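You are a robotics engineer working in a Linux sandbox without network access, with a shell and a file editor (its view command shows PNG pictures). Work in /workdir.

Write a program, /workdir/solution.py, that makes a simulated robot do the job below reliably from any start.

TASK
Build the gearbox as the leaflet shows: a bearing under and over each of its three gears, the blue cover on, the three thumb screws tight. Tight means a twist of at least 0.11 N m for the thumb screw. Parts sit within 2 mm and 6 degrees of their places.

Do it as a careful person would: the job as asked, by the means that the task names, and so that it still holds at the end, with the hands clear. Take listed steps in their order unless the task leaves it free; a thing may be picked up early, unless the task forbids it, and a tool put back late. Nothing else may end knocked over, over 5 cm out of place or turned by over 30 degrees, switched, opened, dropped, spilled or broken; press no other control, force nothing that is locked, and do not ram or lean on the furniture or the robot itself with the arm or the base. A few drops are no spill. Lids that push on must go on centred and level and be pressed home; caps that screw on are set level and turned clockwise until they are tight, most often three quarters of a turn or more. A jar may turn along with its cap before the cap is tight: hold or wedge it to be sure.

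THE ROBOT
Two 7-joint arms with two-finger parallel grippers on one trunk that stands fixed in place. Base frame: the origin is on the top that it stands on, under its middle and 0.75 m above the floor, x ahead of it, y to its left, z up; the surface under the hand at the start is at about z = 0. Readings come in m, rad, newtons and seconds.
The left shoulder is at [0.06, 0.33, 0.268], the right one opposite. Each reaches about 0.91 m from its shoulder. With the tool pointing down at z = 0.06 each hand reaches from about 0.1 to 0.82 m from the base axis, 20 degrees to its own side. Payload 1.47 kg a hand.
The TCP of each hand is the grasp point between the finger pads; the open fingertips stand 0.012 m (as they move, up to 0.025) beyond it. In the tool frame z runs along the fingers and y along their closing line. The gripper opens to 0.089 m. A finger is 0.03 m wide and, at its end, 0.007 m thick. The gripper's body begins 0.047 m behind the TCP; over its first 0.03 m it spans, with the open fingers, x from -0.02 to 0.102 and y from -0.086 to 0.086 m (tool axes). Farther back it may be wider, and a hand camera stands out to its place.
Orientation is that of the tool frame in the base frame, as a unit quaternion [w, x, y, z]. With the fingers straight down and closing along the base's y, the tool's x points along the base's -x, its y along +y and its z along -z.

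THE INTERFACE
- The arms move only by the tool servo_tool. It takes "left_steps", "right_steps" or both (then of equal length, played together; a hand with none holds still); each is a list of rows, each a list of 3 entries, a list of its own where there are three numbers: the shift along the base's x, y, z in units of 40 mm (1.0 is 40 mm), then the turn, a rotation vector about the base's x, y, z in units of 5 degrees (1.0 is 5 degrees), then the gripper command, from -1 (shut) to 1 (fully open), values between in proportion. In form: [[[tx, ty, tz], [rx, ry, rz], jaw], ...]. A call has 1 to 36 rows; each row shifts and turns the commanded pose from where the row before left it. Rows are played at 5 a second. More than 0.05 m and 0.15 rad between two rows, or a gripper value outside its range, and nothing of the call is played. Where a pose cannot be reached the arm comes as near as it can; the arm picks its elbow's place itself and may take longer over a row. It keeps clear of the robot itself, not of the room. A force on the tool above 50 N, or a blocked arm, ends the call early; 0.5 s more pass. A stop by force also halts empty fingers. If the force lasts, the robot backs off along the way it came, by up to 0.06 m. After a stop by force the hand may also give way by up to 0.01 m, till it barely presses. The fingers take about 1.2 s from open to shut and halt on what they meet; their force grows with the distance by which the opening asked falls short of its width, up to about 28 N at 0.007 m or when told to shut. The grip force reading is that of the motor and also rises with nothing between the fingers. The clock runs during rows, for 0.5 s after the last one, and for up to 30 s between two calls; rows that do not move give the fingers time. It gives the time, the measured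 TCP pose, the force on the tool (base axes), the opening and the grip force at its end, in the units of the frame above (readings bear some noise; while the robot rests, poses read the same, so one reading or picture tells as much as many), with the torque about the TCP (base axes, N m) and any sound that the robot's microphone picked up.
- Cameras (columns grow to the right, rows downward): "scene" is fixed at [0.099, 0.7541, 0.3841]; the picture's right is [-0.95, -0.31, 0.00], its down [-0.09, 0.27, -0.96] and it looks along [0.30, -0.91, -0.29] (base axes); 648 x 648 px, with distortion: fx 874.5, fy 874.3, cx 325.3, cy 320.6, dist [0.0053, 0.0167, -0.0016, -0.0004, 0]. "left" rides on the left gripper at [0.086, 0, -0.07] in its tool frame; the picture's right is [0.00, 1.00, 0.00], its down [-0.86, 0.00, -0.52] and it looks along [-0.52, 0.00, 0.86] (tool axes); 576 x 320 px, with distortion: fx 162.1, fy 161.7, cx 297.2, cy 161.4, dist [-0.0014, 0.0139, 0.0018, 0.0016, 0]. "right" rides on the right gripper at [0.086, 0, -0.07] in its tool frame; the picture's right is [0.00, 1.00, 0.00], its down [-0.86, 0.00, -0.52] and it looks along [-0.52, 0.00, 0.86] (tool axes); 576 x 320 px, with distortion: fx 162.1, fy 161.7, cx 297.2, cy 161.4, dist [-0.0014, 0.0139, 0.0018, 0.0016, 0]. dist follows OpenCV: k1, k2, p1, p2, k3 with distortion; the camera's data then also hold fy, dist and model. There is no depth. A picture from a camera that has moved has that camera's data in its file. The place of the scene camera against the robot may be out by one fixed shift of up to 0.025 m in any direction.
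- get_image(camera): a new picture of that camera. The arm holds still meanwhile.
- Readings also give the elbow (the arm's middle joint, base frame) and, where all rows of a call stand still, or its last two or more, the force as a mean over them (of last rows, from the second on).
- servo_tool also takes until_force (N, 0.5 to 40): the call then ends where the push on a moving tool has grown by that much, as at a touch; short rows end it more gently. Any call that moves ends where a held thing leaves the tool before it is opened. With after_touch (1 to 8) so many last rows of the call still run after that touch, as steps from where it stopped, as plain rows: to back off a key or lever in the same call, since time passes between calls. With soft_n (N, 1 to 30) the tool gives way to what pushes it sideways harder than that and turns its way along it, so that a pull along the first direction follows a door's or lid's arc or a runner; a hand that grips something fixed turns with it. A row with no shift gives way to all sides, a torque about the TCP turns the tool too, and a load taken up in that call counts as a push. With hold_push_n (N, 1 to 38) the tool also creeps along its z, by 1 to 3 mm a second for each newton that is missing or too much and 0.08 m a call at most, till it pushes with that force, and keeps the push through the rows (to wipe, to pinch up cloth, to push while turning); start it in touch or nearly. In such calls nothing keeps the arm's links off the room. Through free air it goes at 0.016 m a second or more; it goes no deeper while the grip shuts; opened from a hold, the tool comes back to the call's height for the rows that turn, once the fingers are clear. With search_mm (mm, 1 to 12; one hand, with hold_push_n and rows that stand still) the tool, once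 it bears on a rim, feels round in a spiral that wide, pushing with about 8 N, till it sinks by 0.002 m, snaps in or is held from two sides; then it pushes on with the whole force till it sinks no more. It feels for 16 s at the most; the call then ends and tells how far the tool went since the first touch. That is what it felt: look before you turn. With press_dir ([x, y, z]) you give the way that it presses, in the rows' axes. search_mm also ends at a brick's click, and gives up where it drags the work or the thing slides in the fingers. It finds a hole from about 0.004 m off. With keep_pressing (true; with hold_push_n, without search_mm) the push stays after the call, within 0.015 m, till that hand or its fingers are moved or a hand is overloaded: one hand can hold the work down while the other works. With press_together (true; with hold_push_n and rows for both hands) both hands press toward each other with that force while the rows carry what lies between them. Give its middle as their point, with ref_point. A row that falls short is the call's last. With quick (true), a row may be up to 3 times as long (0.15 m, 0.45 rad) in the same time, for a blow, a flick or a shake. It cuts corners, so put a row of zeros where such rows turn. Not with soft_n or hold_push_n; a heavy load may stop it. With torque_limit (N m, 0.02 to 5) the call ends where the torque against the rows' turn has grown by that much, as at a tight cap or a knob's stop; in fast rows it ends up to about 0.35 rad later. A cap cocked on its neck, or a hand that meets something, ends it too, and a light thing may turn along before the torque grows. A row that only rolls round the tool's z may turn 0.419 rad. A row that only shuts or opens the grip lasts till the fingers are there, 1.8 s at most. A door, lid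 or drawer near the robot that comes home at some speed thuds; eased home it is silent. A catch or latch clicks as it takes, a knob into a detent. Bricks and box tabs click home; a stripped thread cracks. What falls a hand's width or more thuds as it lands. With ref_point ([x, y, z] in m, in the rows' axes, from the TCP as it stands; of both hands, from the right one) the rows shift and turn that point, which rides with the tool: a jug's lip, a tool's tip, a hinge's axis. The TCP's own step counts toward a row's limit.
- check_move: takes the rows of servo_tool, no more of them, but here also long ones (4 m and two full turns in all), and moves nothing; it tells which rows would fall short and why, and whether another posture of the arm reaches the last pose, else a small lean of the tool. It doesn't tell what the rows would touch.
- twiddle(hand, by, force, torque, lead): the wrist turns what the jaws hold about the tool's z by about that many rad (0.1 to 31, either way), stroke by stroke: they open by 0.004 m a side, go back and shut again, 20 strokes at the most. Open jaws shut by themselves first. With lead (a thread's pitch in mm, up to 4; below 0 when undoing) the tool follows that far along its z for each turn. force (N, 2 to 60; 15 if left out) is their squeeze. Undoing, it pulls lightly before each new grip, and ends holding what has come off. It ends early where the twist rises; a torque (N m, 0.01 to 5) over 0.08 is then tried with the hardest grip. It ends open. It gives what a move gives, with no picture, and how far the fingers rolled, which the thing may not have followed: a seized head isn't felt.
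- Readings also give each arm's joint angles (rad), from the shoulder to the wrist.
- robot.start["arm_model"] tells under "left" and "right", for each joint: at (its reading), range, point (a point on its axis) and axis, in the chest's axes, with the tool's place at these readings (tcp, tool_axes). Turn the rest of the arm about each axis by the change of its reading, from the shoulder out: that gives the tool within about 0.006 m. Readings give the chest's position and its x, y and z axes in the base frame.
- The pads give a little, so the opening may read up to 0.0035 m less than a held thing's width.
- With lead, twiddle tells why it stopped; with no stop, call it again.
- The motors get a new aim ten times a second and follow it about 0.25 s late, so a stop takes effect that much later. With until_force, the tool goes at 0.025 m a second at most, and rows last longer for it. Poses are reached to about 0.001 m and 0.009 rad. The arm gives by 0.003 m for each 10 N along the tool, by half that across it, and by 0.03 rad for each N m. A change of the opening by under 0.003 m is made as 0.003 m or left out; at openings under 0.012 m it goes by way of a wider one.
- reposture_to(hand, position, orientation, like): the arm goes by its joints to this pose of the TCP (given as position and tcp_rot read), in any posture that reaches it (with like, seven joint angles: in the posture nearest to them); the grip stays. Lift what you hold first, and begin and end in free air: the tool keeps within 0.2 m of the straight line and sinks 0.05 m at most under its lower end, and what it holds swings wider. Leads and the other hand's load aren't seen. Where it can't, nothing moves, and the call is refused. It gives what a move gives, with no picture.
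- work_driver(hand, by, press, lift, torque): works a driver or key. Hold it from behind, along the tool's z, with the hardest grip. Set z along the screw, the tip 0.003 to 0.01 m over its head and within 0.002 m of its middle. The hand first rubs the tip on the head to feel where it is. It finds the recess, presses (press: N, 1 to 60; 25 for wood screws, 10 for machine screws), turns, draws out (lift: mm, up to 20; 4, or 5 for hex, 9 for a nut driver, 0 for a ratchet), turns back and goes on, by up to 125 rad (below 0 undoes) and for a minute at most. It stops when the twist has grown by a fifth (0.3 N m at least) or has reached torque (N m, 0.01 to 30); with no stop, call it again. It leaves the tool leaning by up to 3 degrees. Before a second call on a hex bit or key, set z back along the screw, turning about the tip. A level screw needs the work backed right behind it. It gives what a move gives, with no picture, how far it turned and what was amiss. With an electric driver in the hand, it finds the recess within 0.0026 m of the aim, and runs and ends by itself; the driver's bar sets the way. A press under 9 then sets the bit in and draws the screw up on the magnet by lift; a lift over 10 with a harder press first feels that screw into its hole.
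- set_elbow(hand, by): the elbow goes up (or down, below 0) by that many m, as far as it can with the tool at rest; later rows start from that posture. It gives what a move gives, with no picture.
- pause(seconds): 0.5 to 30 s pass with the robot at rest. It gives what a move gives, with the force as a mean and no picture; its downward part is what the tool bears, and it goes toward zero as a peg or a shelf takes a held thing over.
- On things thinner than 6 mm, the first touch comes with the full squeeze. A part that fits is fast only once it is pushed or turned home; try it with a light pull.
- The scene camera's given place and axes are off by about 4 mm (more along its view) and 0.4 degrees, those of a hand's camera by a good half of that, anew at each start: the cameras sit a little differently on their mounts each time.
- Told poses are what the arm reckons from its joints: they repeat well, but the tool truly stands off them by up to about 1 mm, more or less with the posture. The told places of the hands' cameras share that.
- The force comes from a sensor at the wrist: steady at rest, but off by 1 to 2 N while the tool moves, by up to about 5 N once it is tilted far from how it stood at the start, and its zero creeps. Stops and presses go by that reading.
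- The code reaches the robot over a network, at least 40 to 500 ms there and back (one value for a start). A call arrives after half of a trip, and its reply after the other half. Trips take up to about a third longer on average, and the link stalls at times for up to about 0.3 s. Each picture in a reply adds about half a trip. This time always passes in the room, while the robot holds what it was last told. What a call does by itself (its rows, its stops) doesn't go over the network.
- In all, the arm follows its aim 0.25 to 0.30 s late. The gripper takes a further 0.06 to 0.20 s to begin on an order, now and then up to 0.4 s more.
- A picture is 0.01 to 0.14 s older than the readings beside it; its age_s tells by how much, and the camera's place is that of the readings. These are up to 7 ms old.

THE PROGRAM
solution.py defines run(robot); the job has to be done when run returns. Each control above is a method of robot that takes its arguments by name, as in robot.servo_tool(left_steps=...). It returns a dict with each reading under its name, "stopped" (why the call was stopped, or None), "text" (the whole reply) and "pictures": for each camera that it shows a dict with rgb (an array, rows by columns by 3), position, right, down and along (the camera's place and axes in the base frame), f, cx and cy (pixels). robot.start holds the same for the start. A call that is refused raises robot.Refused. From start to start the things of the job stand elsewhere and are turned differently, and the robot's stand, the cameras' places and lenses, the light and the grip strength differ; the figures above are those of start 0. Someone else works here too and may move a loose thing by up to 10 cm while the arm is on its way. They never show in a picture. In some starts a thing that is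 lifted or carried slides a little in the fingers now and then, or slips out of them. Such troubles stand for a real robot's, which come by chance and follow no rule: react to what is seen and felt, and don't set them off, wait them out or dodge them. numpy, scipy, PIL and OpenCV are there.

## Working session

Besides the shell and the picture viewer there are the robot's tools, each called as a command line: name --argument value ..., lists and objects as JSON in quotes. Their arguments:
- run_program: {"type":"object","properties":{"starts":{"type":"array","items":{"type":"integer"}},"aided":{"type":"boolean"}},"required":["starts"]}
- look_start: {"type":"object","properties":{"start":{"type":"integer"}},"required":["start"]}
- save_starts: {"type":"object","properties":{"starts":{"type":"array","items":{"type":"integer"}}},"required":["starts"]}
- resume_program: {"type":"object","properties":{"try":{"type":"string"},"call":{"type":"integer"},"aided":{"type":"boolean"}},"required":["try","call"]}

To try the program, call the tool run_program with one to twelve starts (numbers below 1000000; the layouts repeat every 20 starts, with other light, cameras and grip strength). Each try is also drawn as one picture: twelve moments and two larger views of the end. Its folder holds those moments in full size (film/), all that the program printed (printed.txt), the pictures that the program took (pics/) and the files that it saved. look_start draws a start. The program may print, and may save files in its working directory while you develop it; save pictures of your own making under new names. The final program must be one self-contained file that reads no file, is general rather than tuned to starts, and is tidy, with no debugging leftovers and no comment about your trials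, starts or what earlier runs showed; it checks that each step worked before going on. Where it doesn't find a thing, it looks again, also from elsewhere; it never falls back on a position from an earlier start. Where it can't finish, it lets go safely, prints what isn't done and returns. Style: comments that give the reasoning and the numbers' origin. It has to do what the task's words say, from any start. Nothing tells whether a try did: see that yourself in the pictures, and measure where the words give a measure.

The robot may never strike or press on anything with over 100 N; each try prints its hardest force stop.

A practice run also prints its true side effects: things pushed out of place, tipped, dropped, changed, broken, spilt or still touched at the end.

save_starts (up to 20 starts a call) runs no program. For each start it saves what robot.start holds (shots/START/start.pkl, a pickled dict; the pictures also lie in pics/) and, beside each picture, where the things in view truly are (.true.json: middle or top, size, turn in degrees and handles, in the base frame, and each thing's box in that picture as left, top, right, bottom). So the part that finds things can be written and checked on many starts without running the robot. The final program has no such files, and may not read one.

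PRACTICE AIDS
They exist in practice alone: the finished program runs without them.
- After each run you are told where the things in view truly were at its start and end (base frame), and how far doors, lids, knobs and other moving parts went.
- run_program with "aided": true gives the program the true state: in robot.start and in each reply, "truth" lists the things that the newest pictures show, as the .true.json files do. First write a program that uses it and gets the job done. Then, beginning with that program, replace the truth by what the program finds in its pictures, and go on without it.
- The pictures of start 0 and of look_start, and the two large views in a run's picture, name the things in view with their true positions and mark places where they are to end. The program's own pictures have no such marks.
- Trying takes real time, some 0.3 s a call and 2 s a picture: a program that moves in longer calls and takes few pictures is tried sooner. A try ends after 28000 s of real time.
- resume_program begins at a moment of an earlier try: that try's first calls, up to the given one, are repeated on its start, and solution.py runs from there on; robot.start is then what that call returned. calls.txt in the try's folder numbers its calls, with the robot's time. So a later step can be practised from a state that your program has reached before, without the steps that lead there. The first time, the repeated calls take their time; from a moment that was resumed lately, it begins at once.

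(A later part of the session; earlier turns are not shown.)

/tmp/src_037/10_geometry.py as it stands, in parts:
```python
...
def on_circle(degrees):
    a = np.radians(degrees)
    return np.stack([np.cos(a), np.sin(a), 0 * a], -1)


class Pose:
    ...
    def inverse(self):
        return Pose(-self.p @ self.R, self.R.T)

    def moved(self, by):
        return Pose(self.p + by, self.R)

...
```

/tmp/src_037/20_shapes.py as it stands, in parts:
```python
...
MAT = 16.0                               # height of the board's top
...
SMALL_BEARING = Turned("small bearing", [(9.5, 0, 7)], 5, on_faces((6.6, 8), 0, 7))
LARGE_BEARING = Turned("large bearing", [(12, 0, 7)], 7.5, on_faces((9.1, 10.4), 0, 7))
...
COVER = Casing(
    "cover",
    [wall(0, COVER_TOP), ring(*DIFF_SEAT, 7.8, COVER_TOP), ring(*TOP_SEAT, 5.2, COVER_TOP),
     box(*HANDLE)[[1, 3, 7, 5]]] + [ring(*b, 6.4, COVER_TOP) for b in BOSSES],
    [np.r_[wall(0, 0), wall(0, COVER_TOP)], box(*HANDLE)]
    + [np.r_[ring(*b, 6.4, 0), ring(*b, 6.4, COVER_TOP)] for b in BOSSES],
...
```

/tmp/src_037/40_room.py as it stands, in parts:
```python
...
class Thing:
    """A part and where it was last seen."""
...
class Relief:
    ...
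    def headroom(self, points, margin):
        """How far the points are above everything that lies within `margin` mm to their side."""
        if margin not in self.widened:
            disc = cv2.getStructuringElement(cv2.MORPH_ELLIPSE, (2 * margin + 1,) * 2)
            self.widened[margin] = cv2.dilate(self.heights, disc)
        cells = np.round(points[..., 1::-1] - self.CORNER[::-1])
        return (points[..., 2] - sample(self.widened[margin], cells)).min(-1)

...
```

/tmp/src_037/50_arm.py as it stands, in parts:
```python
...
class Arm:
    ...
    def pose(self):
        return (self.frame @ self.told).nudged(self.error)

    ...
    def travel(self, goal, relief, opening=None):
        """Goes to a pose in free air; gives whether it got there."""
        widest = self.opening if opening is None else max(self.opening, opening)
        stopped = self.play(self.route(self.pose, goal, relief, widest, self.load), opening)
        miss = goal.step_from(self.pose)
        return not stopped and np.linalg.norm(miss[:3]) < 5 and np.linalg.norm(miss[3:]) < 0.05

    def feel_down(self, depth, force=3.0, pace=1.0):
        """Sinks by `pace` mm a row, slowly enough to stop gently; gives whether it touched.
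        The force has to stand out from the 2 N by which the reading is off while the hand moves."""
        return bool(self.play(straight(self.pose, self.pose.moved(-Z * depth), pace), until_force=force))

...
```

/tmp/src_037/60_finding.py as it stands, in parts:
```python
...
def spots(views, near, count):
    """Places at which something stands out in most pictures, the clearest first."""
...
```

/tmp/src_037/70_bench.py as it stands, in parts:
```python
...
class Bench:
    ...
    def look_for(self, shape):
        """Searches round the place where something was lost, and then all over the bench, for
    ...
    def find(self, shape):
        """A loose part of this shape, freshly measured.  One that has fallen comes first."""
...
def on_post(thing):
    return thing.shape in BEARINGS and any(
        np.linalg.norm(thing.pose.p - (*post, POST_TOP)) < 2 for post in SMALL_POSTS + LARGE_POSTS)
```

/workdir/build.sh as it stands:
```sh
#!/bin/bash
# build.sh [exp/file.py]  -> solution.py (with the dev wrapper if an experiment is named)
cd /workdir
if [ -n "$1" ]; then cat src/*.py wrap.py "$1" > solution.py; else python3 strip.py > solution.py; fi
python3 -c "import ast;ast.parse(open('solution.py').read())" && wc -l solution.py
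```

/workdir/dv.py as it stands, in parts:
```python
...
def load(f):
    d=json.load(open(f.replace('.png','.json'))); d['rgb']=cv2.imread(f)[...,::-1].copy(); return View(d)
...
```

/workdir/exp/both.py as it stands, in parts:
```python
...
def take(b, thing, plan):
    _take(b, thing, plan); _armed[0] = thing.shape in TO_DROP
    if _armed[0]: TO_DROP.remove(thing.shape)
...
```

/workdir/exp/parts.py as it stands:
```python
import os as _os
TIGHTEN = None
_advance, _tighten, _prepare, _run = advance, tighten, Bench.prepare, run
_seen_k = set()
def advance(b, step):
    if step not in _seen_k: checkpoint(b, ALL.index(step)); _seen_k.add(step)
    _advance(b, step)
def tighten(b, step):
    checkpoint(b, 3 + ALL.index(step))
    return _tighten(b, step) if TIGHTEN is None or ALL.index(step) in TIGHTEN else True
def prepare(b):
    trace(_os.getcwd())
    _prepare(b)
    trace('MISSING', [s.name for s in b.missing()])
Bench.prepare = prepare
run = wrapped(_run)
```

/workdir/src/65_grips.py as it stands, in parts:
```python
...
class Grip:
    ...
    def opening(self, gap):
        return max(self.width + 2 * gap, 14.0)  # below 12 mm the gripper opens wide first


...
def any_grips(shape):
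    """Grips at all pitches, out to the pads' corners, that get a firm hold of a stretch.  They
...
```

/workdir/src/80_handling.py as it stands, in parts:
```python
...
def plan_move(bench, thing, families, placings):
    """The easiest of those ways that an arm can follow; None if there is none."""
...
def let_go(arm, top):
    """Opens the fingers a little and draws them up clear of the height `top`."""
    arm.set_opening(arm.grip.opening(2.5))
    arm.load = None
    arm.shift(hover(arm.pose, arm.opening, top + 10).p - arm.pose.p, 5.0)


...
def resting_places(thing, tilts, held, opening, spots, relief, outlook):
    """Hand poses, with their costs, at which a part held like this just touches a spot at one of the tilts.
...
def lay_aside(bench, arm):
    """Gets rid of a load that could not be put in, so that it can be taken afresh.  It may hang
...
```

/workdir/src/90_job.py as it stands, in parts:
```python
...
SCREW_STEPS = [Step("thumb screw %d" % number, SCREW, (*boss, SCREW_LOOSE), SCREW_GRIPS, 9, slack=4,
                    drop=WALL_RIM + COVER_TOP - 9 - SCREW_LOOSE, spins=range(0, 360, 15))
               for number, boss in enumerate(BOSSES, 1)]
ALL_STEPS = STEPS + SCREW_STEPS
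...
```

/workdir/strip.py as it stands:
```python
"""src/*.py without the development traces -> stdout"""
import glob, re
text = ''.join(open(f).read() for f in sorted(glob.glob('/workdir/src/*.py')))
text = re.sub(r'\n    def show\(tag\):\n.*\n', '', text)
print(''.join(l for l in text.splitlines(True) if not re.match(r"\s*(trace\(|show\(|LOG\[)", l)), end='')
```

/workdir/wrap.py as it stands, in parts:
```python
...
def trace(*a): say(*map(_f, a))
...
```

```bash
cd /workdir && cat > exp/foot.py <<'EOF'
import zlib as _z
_rng = np.random.default_rng(_z.crc32(_os.getcwd().encode()))
del ALL_STEPS[11:]; del ALL_STEPS[3:10]; SCREW_STEPS.clear(); TIGHTEN = set()
def _banish(b, shape, side, dist):
    for _ in range(6):
        try:
            thing = b.find(shape) if shape is COVER else [t for t in b.loose if t.shape is shape and on_post(t)][0]
            relief = b.relief(thing); spots = []
            for _ in range(300):
                a = _rng.uniform(-75, 5) if shape is not COVER else _rng.uniform(-15, 25)
                p = np.array([60, 330, 0.]) + on_circle(a) * _rng.uniform(*dist)
                p = b.arms[0].frame(p * (1, side, 1)); ring_ = p + np.concatenate([on_circle(np.arange(0, 360, 20)) * r for r in (0, 12, 24 if shape is not COVER else 45)])
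                if relief.headroom(ring_, 0) > -0.5: spots.append(p + Z * (MAT + 0.1))
            plan = plan_move(b, thing, any_grips(shape), lambda g: resting_places(thing, (0,), g.held, g.opening(2.5), spots[:3], relief, lambda *_: 0))
            if not plan: trace('NO BANISH', len(spots)); return
            take(b, thing, plan); arm = plan.arm
            arm.travel(plan.place.moved(Z * 16), b.relief()); arm.feel_down(24, 3, 2.0); arm.feel_down(8, 2.5)
            thing = Thing(shape, arm.pose @ arm.load.pose); let_go(arm, thing.pose(shape.skin)[:, 2].max()); b.loose.append(thing)
            trace('BANISHED', shape.name, b.arms[0].frame.inverse()(thing.middle)); return
        except Setback as s:
            trace('banish setback', s); b.lost_at = b.busy.pose.p
            if b.busy.load: lay_aside(b, b.busy)
            b.look_for(shape)
_assemble = assemble
def assemble(b):
    _banish(b, SMALL_BEARING, -1, (115, 170)); _banish(b, LARGE_BEARING, 1, (115, 170)); _banish(b, COVER, -1, (185, 205))
    _assemble(b)
EOF
cat exp/parts.py exp/foot.py > exp/both.py; ./build.sh exp/both.py
```

```text
2355 solution.py
```

run_program --starts '[0,1,11,13,15,17]'

```text
start 0: the program ran to its end; ended at 931 s after 693 calls; force stops 0; side effects: none; picture: runs/038_start0/film.png
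truly, at the start (base frame, m): large bearing middle [0.265, 0.055, 0.028], turned -90.0 degrees; large bearing middle [0.265, 0.115, 0.028], turned -90.0 degrees; small bearing middle [0.265, -0.2, 0.028], turned -90.0 degrees; small bearing middle [0.265, -0.25, 0.028], turned -90.0 degrees; small bearing middle [0.325, -0.2, 0.028], turned -90.0 degrees; small bearing middle [0.325, -0.25, 0.028], turned -90.0 degrees; differential gear middle [0.188, -0.126, 0.018], turned 156.0 degrees; idler shaft middle [0.446, 0.173, 0.028], turned 145.0 degrees; idler gear middle [0.176, 0.089, 0.005], turned -77.0 degrees; top shaft middle [0.258, 0.207, 0.022], turned -151.0 degrees; gearbox cover middle [0.423, -0.217, 0.032], turned -5.0 degrees; thumb screw middle [0.302, 0.134, 0.024], turned -113.0 degrees; thumb screw middle [0.461, 0.137, 0.024], turned -77.0 degrees; thumb screw middle [0.465, 0.049, 0.024], turned 23.0 degrees; lower gearbox half middle [0.35, -0.069, 0.023], turned -90.0 degrees; gearbox leaflet middle [0.617, -0.064, 0.133], turned -90.0 degrees
truly, at the end (base frame, m): large bearing middle [0.265, 0.115, 0.028], turned -90.0 degrees; small bearing middle [0.265, -0.2, 0.028], turned -90.0 degrees; small bearing middle [0.35, -0.109, 0.023], turned -136.0 degrees; small bearing middle [0.35, -0.085, 0.023], turned -75.0 degrees; small bearing middle [0.325, -0.25, 0.028], turned -90.0 degrees; differential gear middle [0.188, -0.126, 0.018], turned 156.0 degrees; idler shaft middle [0.446, 0.173, 0.028], turned 145.0 degrees; idler gear middle [0.176, 0.089, 0.005], turned -77.0 degrees; top shaft middle [0.258, 0.207, 0.022], turned -151.0 degrees; gearbox cover middle [0.35, -0.068, 0.045], turned -90.0 degrees; thumb screw middle [0.302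, 0.134, 0.024], turned -113.0 degrees; thumb screw middle [0.461, 0.138, 0.024], turned -77.0 degrees; thumb screw middle [0.465, 0.049, 0.024], turned 23.0 degrees; gear grease tub middle [0.61, -0.62, 0.015], turned -85.0 degrees
The gearbox is built, and its three screws are tight.
calls 693 sim 931.2 wall 820 cpu 73 {'servo_tool': 560, 'get_image': 45, 'check_move': 45, 'reposture_to': 26}

start 1: the program ran to its end; ended at 1181 s after 907 calls; force stops 0; side effects: none; picture: runs/038_start1/film.png
truly, at the start (base frame, m): large bearing middle [0.265, 0.205, 0.028], turned -90.0 degrees; large bearing middle [0.265, 0.265, 0.028], turned -90.0 degrees; small bearing middle [0.265, -0.05, 0.028], turned -90.0 degrees; small bearing middle [0.265, -0.1, 0.028], turned -90.0 degrees; small bearing middle [0.325, -0.05, 0.028], turned -90.0 degrees; small bearing middle [0.325, -0.1, 0.028], turned -90.0 degrees; differential gear middle [0.268, 0.328, 0.033], turned -26.0 degrees; idler shaft middle [0.217, 0.066, 0.028], turned -162.0 degrees; idler gear middle [0.218, 0.19, 0.021], turned -121.0 degrees; top shaft middle [0.351, 0.358, 0.022], turned -177.0 degrees; gearbox cover middle [0.422, -0.089, 0.032], turned -90.0 degrees; thumb screw middle [0.132, 0.257, 0.008], turned 55.0 degrees; thumb screw middle [0.452, 0.273, 0.024], turned 69.0 degrees; thumb screw middle [0.457, 0.195, 0.024], turned -135.0 degrees; lower gearbox half middle [0.35, 0.081, 0.023], turned -90.0 degrees; gearbox parts board middle [0.35, 0.075, 0.015], turned -90.0 degrees
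truly, at the end (base frame, m): large bearing middle [0.265, 0.205, 0.028], turned -90.0 degrees; small bearing middle [0.265, -0.1, 0.028], turned -90.0 degrees; small bearing middle [0.353, 0.041, 0.023], turned -88.0 degrees; small bearing middle [0.325, -0.1, 0.028], turned -90.0 degrees; differential gear middle [0.268, 0.328, 0.033], turned -26.0 degrees; idler shaft middle [0.217, 0.066, 0.028], turned -162.0 degrees; idler gear middle [0.218, 0.19, 0.021], turned -121.0 degrees; top shaft middle [0.351, 0.358, 0.022], turned -177.0 degrees; gearbox cover middle [0.351, 0.08, 0.045], turned -90.0 degrees; thumb screw middle [0.132, 0.257, 0.008], turned 55.0 degrees; thumb screw middle [0.453, 0.273, 0.024], turned -5.0 degrees; thumb screw middle [0.365, 0.253, 0.024], turned 38.0 degrees; gear grease tub middle [0.61, -0.47, 0.015], turned -85.0 degrees; copper grease tub middle [0.595, -0.535, 0.015], turned -100.0 degrees
The gearbox is built, and its three screws are tight.
calls 906 sim 1181.2 wall 988 cpu 129 {'servo_tool': 644, 'get_image': 62, 'check_move': 61, 'reposture_to': 34, 'set_elbow': 1}

start 11: the program ran to its end; ended at 900 s after 636 calls; force stops 0; side effects: none; picture: runs/038_start11/film.png
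truly, at the start (base frame, m): large bearing middle [0.215, 0.105, 0.028], turned -90.0 degrees; large bearing middle [0.215, 0.165, 0.028], turned -90.0 degrees; small bearing middle [0.215, -0.15, 0.028], turned -90.0 degrees; small bearing middle [0.215, -0.2, 0.028], turned -90.0 degrees; small bearing middle [0.275, -0.15, 0.028], turned -90.0 degrees; small bearing middle [0.275, -0.2, 0.028], turned -90.0 degrees; differential gear middle [0.124, 0.16, 0.017], turned -72.0 degrees; idler shaft middle [0.376, 0.027, 0.028], turned -28.0 degrees; idler gear middle [0.377, -0.032, 0.021], turned -22.0 degrees; top shaft middle [0.271, 0.099, 0.038], turned 131.0 degrees; gearbox cover middle [0.372, -0.189, 0.032], turned -90.0 degrees; thumb screw middle [0.17, -0.077, 0.024], turned 29.0 degrees; thumb screw middle [0.273, 0.225, 0.024], turned 151.0 degrees; thumb screw middle [0.333, 0.18, 0.024], turned -116.0 degrees; lower gearbox half middle [0.3, -0.019, 0.023], turned -90.0 degrees; gearbox leaflet middle [0.582, 0.009, 0.133], turned -90.0 degrees
truly, at the end (base frame, m): large bearing middle [0.215, 0.105, 0.028], turned -90.0 degrees; large bearing middle [0.301, 0.003, 0.023], turned -150.0 degrees; small bearing middle [0.3, -0.036, 0.023], turned -75.0 degrees; small bearing middle [0.215, -0.2, 0.028], turned -90.0 degrees; small bearing middle [0.3, -0.06, 0.023], turned -45.0 degrees; small bearing middle [0.275, -0.2, 0.028], turned -90.0 degrees; differential gear middle [0.124, 0.16, 0.017], turned -72.0 degrees; idler shaft middle [0.376, 0.027, 0.028], turned -28.0 degrees; idler gear middle [0.377, -0.032, 0.021], turned -22.0 degrees; top shaft middle [0.271, 0.099, 0.038], turned 131.0 degrees; gearbox cover middle [0.3, -0.02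, 0.045], turned -90.0 degrees; thumb screw middle [0.171, -0.078, 0.024], turned -44.0 degrees; thumb screw middle [0.274, 0.226, 0.024], turned 77.0 degrees; thumb screw middle [0.332, 0.181, 0.024], turned 170.0 degrees; gear grease tub middle [0.56, -0.57, 0.015], turned -85.0 degrees; copper grease tub middle [0.545, -0.635, 0.015], turned -100.0 degrees
The gearbox is built, and its three screws are tight.
calls 636 sim 900.1 wall 854 cpu 89 {'servo_tool': 571, 'get_image': 59, 'check_move': 43, 'reposture_to': 31}

start 13: the program ran to its end; ended at 1068 s after 871 calls; force stops 0; side effects: none; picture: runs/038_start13/film.png
truly, at the start (base frame, m): large bearing middle [0.215, 0.105, 0.028], turned -90.0 degrees; large bearing middle [0.215, 0.165, 0.028], turned -90.0 degrees; small bearing middle [0.215, -0.15, 0.028], turned -90.0 degrees; small bearing middle [0.215, -0.2, 0.028], turned -90.0 degrees; small bearing middle [0.275, -0.15, 0.028], turned -90.0 degrees; small bearing middle [0.275, -0.2, 0.028], turned -90.0 degrees; differential gear middle [0.378, 0.222, 0.033], turned 158.0 degrees; idler shaft middle [0.167, 0.059, 0.028], turned 159.0 degrees; idler gear middle [0.27, 0.205, 0.021], turned 7.0 degrees; top shaft middle [0.313, 0.085, 0.038], turned -171.0 degrees; gearbox cover middle [0.372, -0.189, 0.032], turned -90.0 degrees; thumb screw middle [0.11, -0.119, 0.008], turned -50.0 degrees; thumb screw middle [0.319, 0.159, 0.024], turned -65.0 degrees; thumb screw middle [0.28, 0.163, 0.024], turned 159.0 degrees; lower gearbox half middle [0.3, -0.019, 0.023], turned -90.0 degrees; gearbox leaflet middle [0.569, 0.01, 0.133], turned -94.0 degrees
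truly, at the end (base frame, m): large bearing middle [0.215, 0.105, 0.028], turned -90.0 degrees; large bearing middle [0.3, 0.003, 0.023], turned -105.0 degrees; small bearing middle [0.3, -0.06, 0.023], turned -104.0 degrees; small bearing middle [0.215, -0.2, 0.028], turned -90.0 degrees; small bearing middle [0.3, -0.036, 0.023], turned -76.0 degrees; small bearing middle [0.275, -0.2, 0.028], turned -90.0 degrees; differential gear middle [0.378, 0.222, 0.033], turned 158.0 degrees; idler shaft middle [0.167, 0.059, 0.028], turned 160.0 degrees; idler gear middle [0.27, 0.205, 0.021], turned 7.0 degrees; top shaft middle [0.313, 0.085, 0.038], turned -171.0 degrees; gearbox cover middle [0.3, -0.019, 0.045], turned -90.0 degrees; thumb screw middle [0.11, -0.119, 0.008], turned -50.0 degrees; thumb screw middle [0.318, 0.158, 0.024], turned -139.0 degrees; thumb screw middle [0.28, 0.164, 0.024], turned 86.0 degrees; gear grease tub middle [0.56, -0.57, 0.015], turned -85.0 degrees; copper grease tub middle [0.545, -0.635, 0.015], turned -100.0 degrees
The gearbox is built, and its three screws are tight.
calls 871 sim 1067.7 wall 923 cpu 85 {'servo_tool': 618, 'get_image': 46, 'check_move': 74, 'reposture_to': 27}

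start 15: the program ran to its end; ended at 1377 s after 1143 calls; force stops 0; side effects: none; picture: runs/038_start15/film.png
truly, at the start (base frame, m): large bearing middle [0.215, 0.105, 0.028], turned -90.0 degrees; large bearing middle [0.215, 0.165, 0.028], turned -90.0 degrees; small bearing middle [0.215, -0.15, 0.028], turned -90.0 degrees; small bearing middle [0.215, -0.2, 0.028], turned -90.0 degrees; small bearing middle [0.275, -0.15, 0.028], turned -90.0 degrees; small bearing middle [0.275, -0.2, 0.028], turned -90.0 degrees; differential gear middle [0.336, 0.266, 0.017], turned -33.0 degrees; idler shaft middle [0.183, 0.091, 0.028], turned 30.0 degrees; idler gear middle [0.142, -0.017, 0.005], turned -104.0 degrees; top shaft middle [0.173, -0.068, 0.038], turned -177.0 degrees; gearbox cover middle [0.372, -0.189, 0.032], turned -90.0 degrees; thumb screw middle [0.397, 0.209, 0.024], turned 120.0 degrees; thumb screw middle [0.146, 0.094, 0.008], turned -13.0 degrees; thumb screw middle [0.13, -0.114, 0.008], turned -132.0 degrees; gearbox leaflet middle [0.57, -0.043, 0.133], turned -87.0 degrees; lower gearbox half middle [0.3, -0.019, 0.023], turned -90.0 degrees
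truly, at the end (base frame, m): large bearing middle [0.215, 0.105, 0.028], turned -90.0 degrees; large bearing middle [0.3, 0.004, 0.023], turned -113.0 degrees; small bearing middle [0.215, -0.15, 0.028], turned -90.0 degrees; small bearing middle [0.3, -0.036, 0.023], turned -105.0 degrees; small bearing middle [0.3, -0.06, 0.023], turned -135.0 degrees; small bearing middle [0.275, -0.2, 0.028], turned -90.0 degrees; differential gear middle [0.336, 0.266, 0.017], turned -33.0 degrees; idler shaft middle [0.183, 0.091, 0.028], turned 30.0 degrees; idler gear middle [0.142, -0.017, 0.005], turned -104.0 degrees; top shaft middle [0.173, -0.068, 0.038], turned -177.0 degrees; gearbox cover middle [0.3, -0.02, 0.045], turned -90.0 degrees; thumb screw middle [0.397, 0.21, 0.024], turned 46.0 degrees; thumb screw middle [0.146, 0.094, 0.008], turned -13.0 degrees; thumb screw middle [0.13, -0.114, 0.008], turned -132.0 degrees; gear grease tub middle [0.56, -0.57, 0.015], turned -85.0 degrees; copper grease tub middle [0.545, -0.635, 0.015], turned -100.0 degrees
Trying again: the small bearing slipped out of the fingers
Trying again: the large bearing slipped out of the fingers
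The gearbox is built, and its three screws are tight.
calls 1143 sim 1376.9 wall 1150 cpu 156 {'servo_tool': 730, 'get_image': 79, 'check_move': 77, 'reposture_to': 42}

start 17: the program ran to its end; ended at 838 s after 679 calls; force stops 0; side effects: none; picture: runs/038_start17/film.png
truly, at the start (base frame, m): large bearing middle [0.215, 0.105, 0.028], turned -90.0 degrees; large bearing middle [0.215, 0.165, 0.028], turned -90.0 degrees; small bearing middle [0.215, -0.15, 0.028], turned -90.0 degrees; small bearing middle [0.215, -0.2, 0.028], turned -90.0 degrees; small bearing middle [0.275, -0.15, 0.028], turned -90.0 degrees; small bearing middle [0.275, -0.2, 0.028], turned -90.0 degrees; differential gear middle [0.166, -0.006, 0.033], turned 127.0 degrees; idler shaft middle [0.144, 0.143, 0.012], turned 132.0 degrees; idler gear middle [0.396, 0.138, 0.021], turned 159.0 degrees; top shaft middle [0.235, 0.054, 0.038], turned 88.0 degrees; gearbox cover middle [0.372, -0.189, 0.032], turned -90.0 degrees; thumb screw middle [0.261, 0.225, 0.024], turned -30.0 degrees; thumb screw middle [0.246, 0.271, 0.008], turned 173.0 degrees; thumb screw middle [0.153, 0.081, 0.024], turned 126.0 degrees; gearbox leaflet middle [0.558, -0.05, 0.133], turned -89.0 degrees; lower gearbox half middle [0.3, -0.019, 0.023], turned -90.0 degrees
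truly, at the end (base frame, m): large bearing middle [0.215, 0.105, 0.028], turned -90.0 degrees; large bearing middle [0.3, 0.003, 0.023], turned -135.0 degrees; small bearing middle [0.3, -0.036, 0.023], turned -75.0 degrees; small bearing middle [0.215, -0.2, 0.028], turned -90.0 degrees; small bearing middle [0.3, -0.06, 0.023], turned -29.0 degrees; small bearing middle [0.275, -0.2, 0.028], turned -90.0 degrees; differential gear middle [0.166, -0.006, 0.033], turned 127.0 degrees; idler shaft middle [0.144, 0.143, 0.012], turned 132.0 degrees; idler gear middle [0.396, 0.138, 0.021], turned 159.0 degrees; top shaft middle [0.235, 0.054, 0.038], turned 88.0 degrees; gearbox cover middle [0.3, -0.018, 0.045], turned -90.0 degrees; thumb screw middle [0.261, 0.225, 0.024], turned -30.0 degrees; thumb screw middle [0.246, 0.271, 0.008], turned 173.0 degrees; thumb screw middle [0.153, 0.081, 0.024], turned 132.0 degrees; gear grease tub middle [0.56, -0.57, 0.015], turned -85.0 degrees; copper grease tub middle [0.545, -0.635, 0.015], turned -100.0 degrees
The gearbox is built, and its three screws are tight.
calls 679 sim 838.0 wall 794 cpu 83 {'servo_tool': 528, 'get_image': 43, 'check_move': 38, 'reposture_to': 28}
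```

```bash
cd /workdir; ls; ls src; cat build.sh; ls runs | tail -20; wc -l src/*
```

```text
build.sh
calls.py
cover_test.py
dev.py
dv.py
ed.py
ev_rec.py
exp
exp_base.py
exp_base2.py
mos.py
pics
runs
shots
solution.py
src
start0
strip.py
view
wrap.py
10_geometry.py
20_shapes.py
30_vision.py
40_room.py
50_arm.py
60_finding.py
65_grips.py
70_bench.py
80_handling.py
90_job.py
#!/bin/bash
# build.sh [exp/file.py]  -> solution.py (with the dev wrapper if an experiment is named)
cd /workdir
if [ -n "$1" ]; then cat src/*.py wrap.py "$1" > solution.py; else python3 strip.py > solution.py; fi
python3 -c "import ast;ast.parse(open('solution.py').read())" && wc -l solution.py
036_start306
036_start307
036_start308
036_start309
036_start310
036_start311
036_start312
037_start313
037_start314
037_start315
037_start316
037_start317
037_start318
037_start319
038_start0
038_start1
038_start11
038_start13
038_start15
038_start17
   126 src/10_geometry.py
   195 src/20_shapes.py
   259 src/30_vision.py
    98 src/40_room.py
   307 src/50_arm.py
   229 src/60_finding.py
    99 src/65_grips.py
   257 src/70_bench.py
   332 src/80_handling.py
   340 src/90_job.py
  2242 total
```

```bash
cd /workdir; for d in runs/038_*; do echo == $d; ls $d | head -20; grep -n -i -E "BANISH|SETBACK" $d/trace.txt | head -20; done
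```

```text
== runs/038_start0
calls.txt
film
film.png
log.pkl
pics
printed.txt
solution.py
trace.txt
19:#158 t224 BANISHED small bearing [  98.39 -201.56    3.61]
23:#176 t256 BANISHED large bearing [117.59 193.04   3.39]
28:#211 t308 BANISHED cover [ 253.05 -396.67   18.32]
== runs/038_start1
calls.txt
film
film.png
log.pkl
pics
printed.txt
solution.py
trace.txt
23:#210 t314 BANISHED small bearing [ 124.02 -223.26    4.51]
27:#229 t349 BANISHED large bearing [135.84 202.56   3.9 ]
35:#376 t513 BANISHED cover [ 264.58 -321.69   17.76]
== runs/038_start11
calls.txt
film
film.png
log.pkl
pics
printed.txt
solution.py
trace.txt
21:#197 t289 BANISHED small bearing [ 204.69 -335.77    4.22]
25:#224 t334 BANISHED large bearing [176.91 257.39   5.49]
29:#246 t362 banish setback the cover has moved
37:#300 t430 BANISHED cover [ 264.02 -339.99   33.21]
== runs/038_start13
calls.txt
film
film.png
log.pkl
pics
printed.txt
solution.py
trace.txt
21:#199 t261 BANISHED small bearing [ 127.1  -186.91    4.71]
25:#241 t325 BANISHED large bearing [109.87 192.22   4.21]
30:#278 t379 BANISHED cover [ 261.52 -350.45   17.8 ]
== runs/038_start15
calls.txt
film
film.png
log.pkl
pics
printed.txt
solution.py
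trace.txt
22:#229 t287 BANISHED small bearing [ 205.06 -318.52    4.1 ]
26:#260 t334 BANISHED large bearing [110.82 185.18   4.9 ]
31:#294 t380 BANISHED cover [ 259.61 -359.17   19.19]
39:#336 t433 SETBACK the small bearing slipped out of the fingers [ -1.57 -33.54 120.46]
109:#993 t1206 SETBACK the large bearing slipped out of the fingers [-38.91  99.34  62.16]
== runs/038_start17
calls.txt
film
film.png
log.pkl
pics
printed.txt
solution.py
trace.txt
20:#184 t247 BANISHED small bearing [ 122.47 -172.76    3.91]
24:#205 t281 BANISHED large bearing [190.76 277.5    3.5 ]
29:#239 t326 BANISHED cover [ 262.31 -343.8    32.93]
```

```bash
cd /workdir; cat runs/038_start1/printed.txt; cut -c1-200 runs/038_start1/trace.txt
```

```text
The gearbox is built, and its three screws are tight.
calls 906 sim 1181.2 wall 988 cpu 129 {'servo_tool': 644, 'get_image': 62, 'check_move': 61, 'reposture_to': 34, 'set_elbow': 1}
#0 t0 /workdir/runs/038_start1
#15 t28 calibration [-4.94  4.    4.37 -0.   -0.   -0.    2.26  0.95  0.   -0.  ] 0.17
#20 t39 touch right -0.54 [-1.2, -1.8, 4.5]
#92 t112 calibration [-4.67  3.93 -0.75 -0.   -0.   -0.   -1.09 -0.4   0.   -0.  ] 0.19
#97 t123 touch left 0.06 [-1.8, 1.3, 5.2]
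#139 t156 stock None 14 [31, 139] 
      cover [  71.95 -163.84   33.5 ] [-0.  0.  1.] 0.79 
      differential gear [-81.96 253.07  32.35] [0. 0. 1.] 0.87 
      idler gear [-132.16  115.21   21.  ] [0. 0. 1.] 0.76 
      top shaft [  1.07 282.71  21.8 ] [0. 0. 1.] 0.73 
      idler shaft [-132.86   -8.93   27.85] [0. 0. 1.] 0.67 
      thumb screw [-218.82  182.06    8.  ] [ 0.83 -0.55  0.  ] 0.52 
      thumb screw [104.24 198.41  24.  ] [-0.11 -0.99  0.  ] 0.5 
      thumb screw [106.91 119.29  24.  ] [0.45 0.89 0.  ] 0.48
#160 t215 examined thumb screw [-218.48  182.15    8.  ] [ 0.84 -0.54  0.  ] 0.57 True moved 0.35 [157, 160]
#182 t243 examined thumb screw [103.22 198.59  24.  ] [-0.1 -1.   0. ] 0.61 True moved 1.03 [176, 179, 182]
#191 t253 examined thumb screw [106.03 118.73  24.  ] [0.44 0.9  0.  ] 0.25 False moved 1.04 [185, 188, 191]
#191 t253 stock None 1 [31, 139]
#191 t253 MISSING ['thumb screw']
#196 t288 plan small bearing left 6.25 0 pick [-26.  15.]/-120 place [-15.  26.]/-150 29.0 19 [12.    0.   23.96]
#198 t291 take small bearing [-0.17 -0.35  0.  ] 0.67 0.78 True
#204 t299 gripped 18.9 [-0.01  0.33  0.21] [-0.7, 0.2, -0.1]
#210 t314 BANISHED small bearing [ 124.02 -223.26    4.51]
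#217 t326 plan large bearing left 4.55 0 pick [ 8. 29.]/165 place [26. 15.]/120 34.0 24 [12.    0.   23.88]
#219 t329 take large bearing [-0.35  0.22  0.  ] 0.68 0.76 True
#223 t335 gripped 23.1 [-0.17  0.1  -0.12] [-0.5, -0.4, 0.4]
#229 t349 BANISHED large bearing [135.84 202.56   3.9 ]
#322 t432 stock None 1 [239, 322] 
      thumb screw [ 14.38 178.92  24.  ] [ 0.62 -0.78  0.  ] 0.51
#343 t463 examined thumb screw [ 14.36 178.31  24.  ] [ 0.6 -0.8  0. ] 0.56 True moved 0.61 [337, 340, 343]
#357 t480 examined cover [  72.1  -164.15   33.5 ] [-0.  0.  1.] 0.8 True moved 0.35 [351, 354, 357]
#365 t490 plan cover left 3.37 0 pick [-20.   0.]/90 place [-20.   0.]/90 24.0 14 [-7.    0.   15.42]
#367 t493 take cover [-0.01 -0.    0.  ] 0.75 0.8 True
#370 t498 gripped 13.9 [-0.13  0.21  0.17] [0.2, 0.3, 0.0]
#376 t513 BANISHED cover [ 264.58 -321.69   17.76]
#376 t513 === checkpoint 0
#385 t524 examined small bearing [-225.77 -298.43    3.5 ] [0. 0. 1.] 0.86 True moved 1.19 [379, 382, 385]
#385 t524 found the top shaft's lower bearing [-225.77 -298.43    3.5 ] [0. 0. 1.] 0.86
#385 t524 no plan small bearing 48 0
#400 t546 plan small bearing left 5.56 0 pick [-21.  21.]/-135 place [-26.  15.]/-120 29.0 19 [12.    0.   23.96]
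#402 t549 take small bearing [-0.01 -0.01  0.  ] 0.69 0.86 False
#408 t558 gripped 18.4 [ 0.16 -0.09  0.01] [-0.5, 0.4, 0.1]
#424 t579 examined small bearing [ -99.05 -219.82   19.5 ] [0. 0. 1.] 0.86 True moved 0.58 [418, 421, 424]
#424 t579 found the top shaft's lower bearing [ -99.05 -219.82   19.5 ] [0. 0. 1.] 0.86
#438 t599 plan small bearing right 1.13 0 pick [0. 0.]/-105 place [0. 0.]/-90 29.0 19 [-6.    0.   20.96]
#440 t601 take small bearing [0.   0.57 0.  ] 0.72 0.86 True
#446 t609 gripped 18.9 [-0.27 -0.35  0.1 ] [0.5, -0.2, 0.9]
#449 t615 load small bearing 18.9 [0.65 0.67] [-0.15  0.05  1.4 ] True
#449 t615 housing [ 0.02 -0.01  0.  ] -0.0 0.79 True
#453 t620   feel start [ 0.   -0.07  5.  ] [0.2, 0.0, 0.9] 18.9
#454 t623   feel down [ 0.7  -0.17 -0.2 ] [0.2, -0.1, 1.5] 18.9
#461 t632 pressed -0.67 [-0.3, -1.6, 8.2]
#468 t639 seated small bearing [ 1.   -0.36 -0.15] 0.83
#468 t639 === checkpoint 1
#477 t651 examined small bearing [ -84.8  -124.85   27.5 ] [0. 0. 1.] 0.78 True moved 0.26 [471, 474, 477]
#477 t651 found the idler's lower bearing [ -84.8  -124.85   27.5 ] [0. 0. 1.] 0.78
#482 t656 plan small bearing right 0.0 0 pick [0. 0.]/-90 place [0. 0.]/-90 29.0 19 [ 0.    0.   20.96]
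#484 t658 take small bearing [-0.2   0.43  0.  ] 0.67 0.78 True
#490 t666 gripped 18.9 [ 0.65  0.2  -0.1 ] [-0.8, -0.3, 0.8]
#493 t671 load small bearing 18.9 [0.57 0.57] [-0.07  0.85  0.75] True
#493 t671 housing [ 0.34 -0.25  0.  ] 0.34 0.82 True
#496 t676   feel start [-0.14 -0.17  5.5 ] [0.4, -0.1, 1.0] 18.9
#497 t678   feel down [ 0.06 -0.17 -0.6 ] [0.2, -0.4, 2.5] 18.9
#504 t687 pressed -0.57 [-1.5, -2.3, 9.0]
#511 t694 seated small bearing [ 0.01  0.46 -0.13] 0.86
#511 t694 === checkpoint 2
#520 t706 examined large bearing [-213.78  127.55    3.5 ] [0. 0. 1.] 0.86 True moved 0.5 [514, 517, 520]
#520 t706 found the differential's lower bearing [-213.78  127.55    3.5 ] [0. 0. 1.] 0.86
#627 t827 no plan large bearing 48 10
#733 t946 plan large bearing left 5.8 9 pick [26. 15.]/120 place [15. 26.]/150 34.0 24 [12.    0.   23.88]
#735 t949 take large bearing [0.3 0.7 0. ] 0.71 0.86 False
#740 t956 gripped 23.1 [ 0.13 -0.1  -0.33] [-0.4, -0.4, 0.3]
#756 t979 examined large bearing [-39.69  99.61  19.5 ] [0. 0. 1.] 0.78 True moved 0.43 [750, 753, 756]
#756 t979 found the differential's lower bearing [-39.69  99.61  19.5 ] [0. 0. 1.] 0.78
#761 t984 plan large bearing left 0.04 0 pick [0. 0.]/90 place [0. 0.]/90 34.0 24 [ 0.    0.   20.88]
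#763 t987 take large bearing [-0.25 -0.13  0.  ] 0.71 0.78 True
#766 t992 gripped 23.1 [ 0.35  0.12 -0.32] [-0.3, 0.5, 0.4]
#769 t996 load large bearing 23.1 [0.55 0.55] [-0.03  0.08 -0.19] True
#769 t996 housing [ 0.34 -0.26  0.  ] 0.33 0.8 True
#774 t1003   feel start [ 0.33 -0.5   5.5 ] [0.2, 0.1, 0.0] 23.1
#775 t1005   feel down [ 0.53 -0.5   2.  ] [-0.3, 0.6, 0.6] 23.1
#776 t1006   feel (5, {}) [ 0.63 -0.6   2.1 ] [-2.4, 2.1, 5.5] 23.1
#777 t1007   feel down [ 0.63 -0.5   2.  ] [-0.3, 0.6, 0.5] 23.1
   #778 servo_tool: the left tool went since the first touch: [-0.0013, 0.0024, -0.0014] | stopped in row 2 (left hand): it sank and bears again, or is held from two sides; the commanded pose is now t
#778 t1013   feel (8, {'search_mm': 3}) [-0.77  1.81  0.5 ] [0.4, 0.4, 0.6] 23.1
#785 t1022 pressed -0.3 [-1.9, 1.9, 7.7]
#792 t1028 seated large bearing [-0.15  1.18 -0.31] 0.77
#792 t1028 === checkpoint 10
#807 t1046 examined cover [ -85.72 -396.27   17.5 ] [-0. -0.  1.] 0.81 True moved 0.43 [801, 804, 807]
#807 t1046 found the cover [ -85.72 -396.27   17.5 ] [-0. -0.  1.] 0.81
#832 t1078 no plan cover 4 4
#840 t1088 plan cover left 3.08 0 pick [-20.  -0.]/90 place [-17. -10.]/120 24.0 14 [-7.    0.   15.42]
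#842 t1090 take cover [-0.09 -0.45  0.  ] 0.75 0.81 False
#845 t1095 gripped 13.9 [-0.07  0.12  0.07] [0.4, 0.5, 0.5]
#862 t1120 examined cover [  40.07 -220.53   33.5 ] [ 0. -0.  1.] 0.82 True moved 0.26 [856, 859, 862]
#862 t1120 found the cover [  40.07 -220.53   33.5 ] [ 0. -0.  1.] 0.82
#867 t1126 plan cover left 0.5 0 pick [0. 0.]/121 place [0. 0.]/90 24.0 14 [ 0.    0.   13.42]
#869 t1129 take cover [ 0.   -0.01  0.  ] 0.78 0.82 True
#877 t1139 gripped 13.9 [-0.34  0.74 -0.27] [0.0, 0.4, 0.5]
#880 t1145 load cover 13.9 [0.75 0.73] [-0.37  0.32  1.81] True
#880 t1145 housing [ 0.88 -1.03  0.  ] 0.36 0.49 True
#886 t1152   feel start [-0.32 -0.12 22.7 ] [0.0, 0.6, -0.2] 13.9
#887 t1158   feel down [ 0.18 -0.12  0.3 ] [0.4, 0.2, 0.2] 13.9
#895 t1167 seated cover [ 0.38 -0.07  0.46] 0.78
#898 t1170 housing [ 0.89 -1.03 29.  ] 0.39 0.74 True
```

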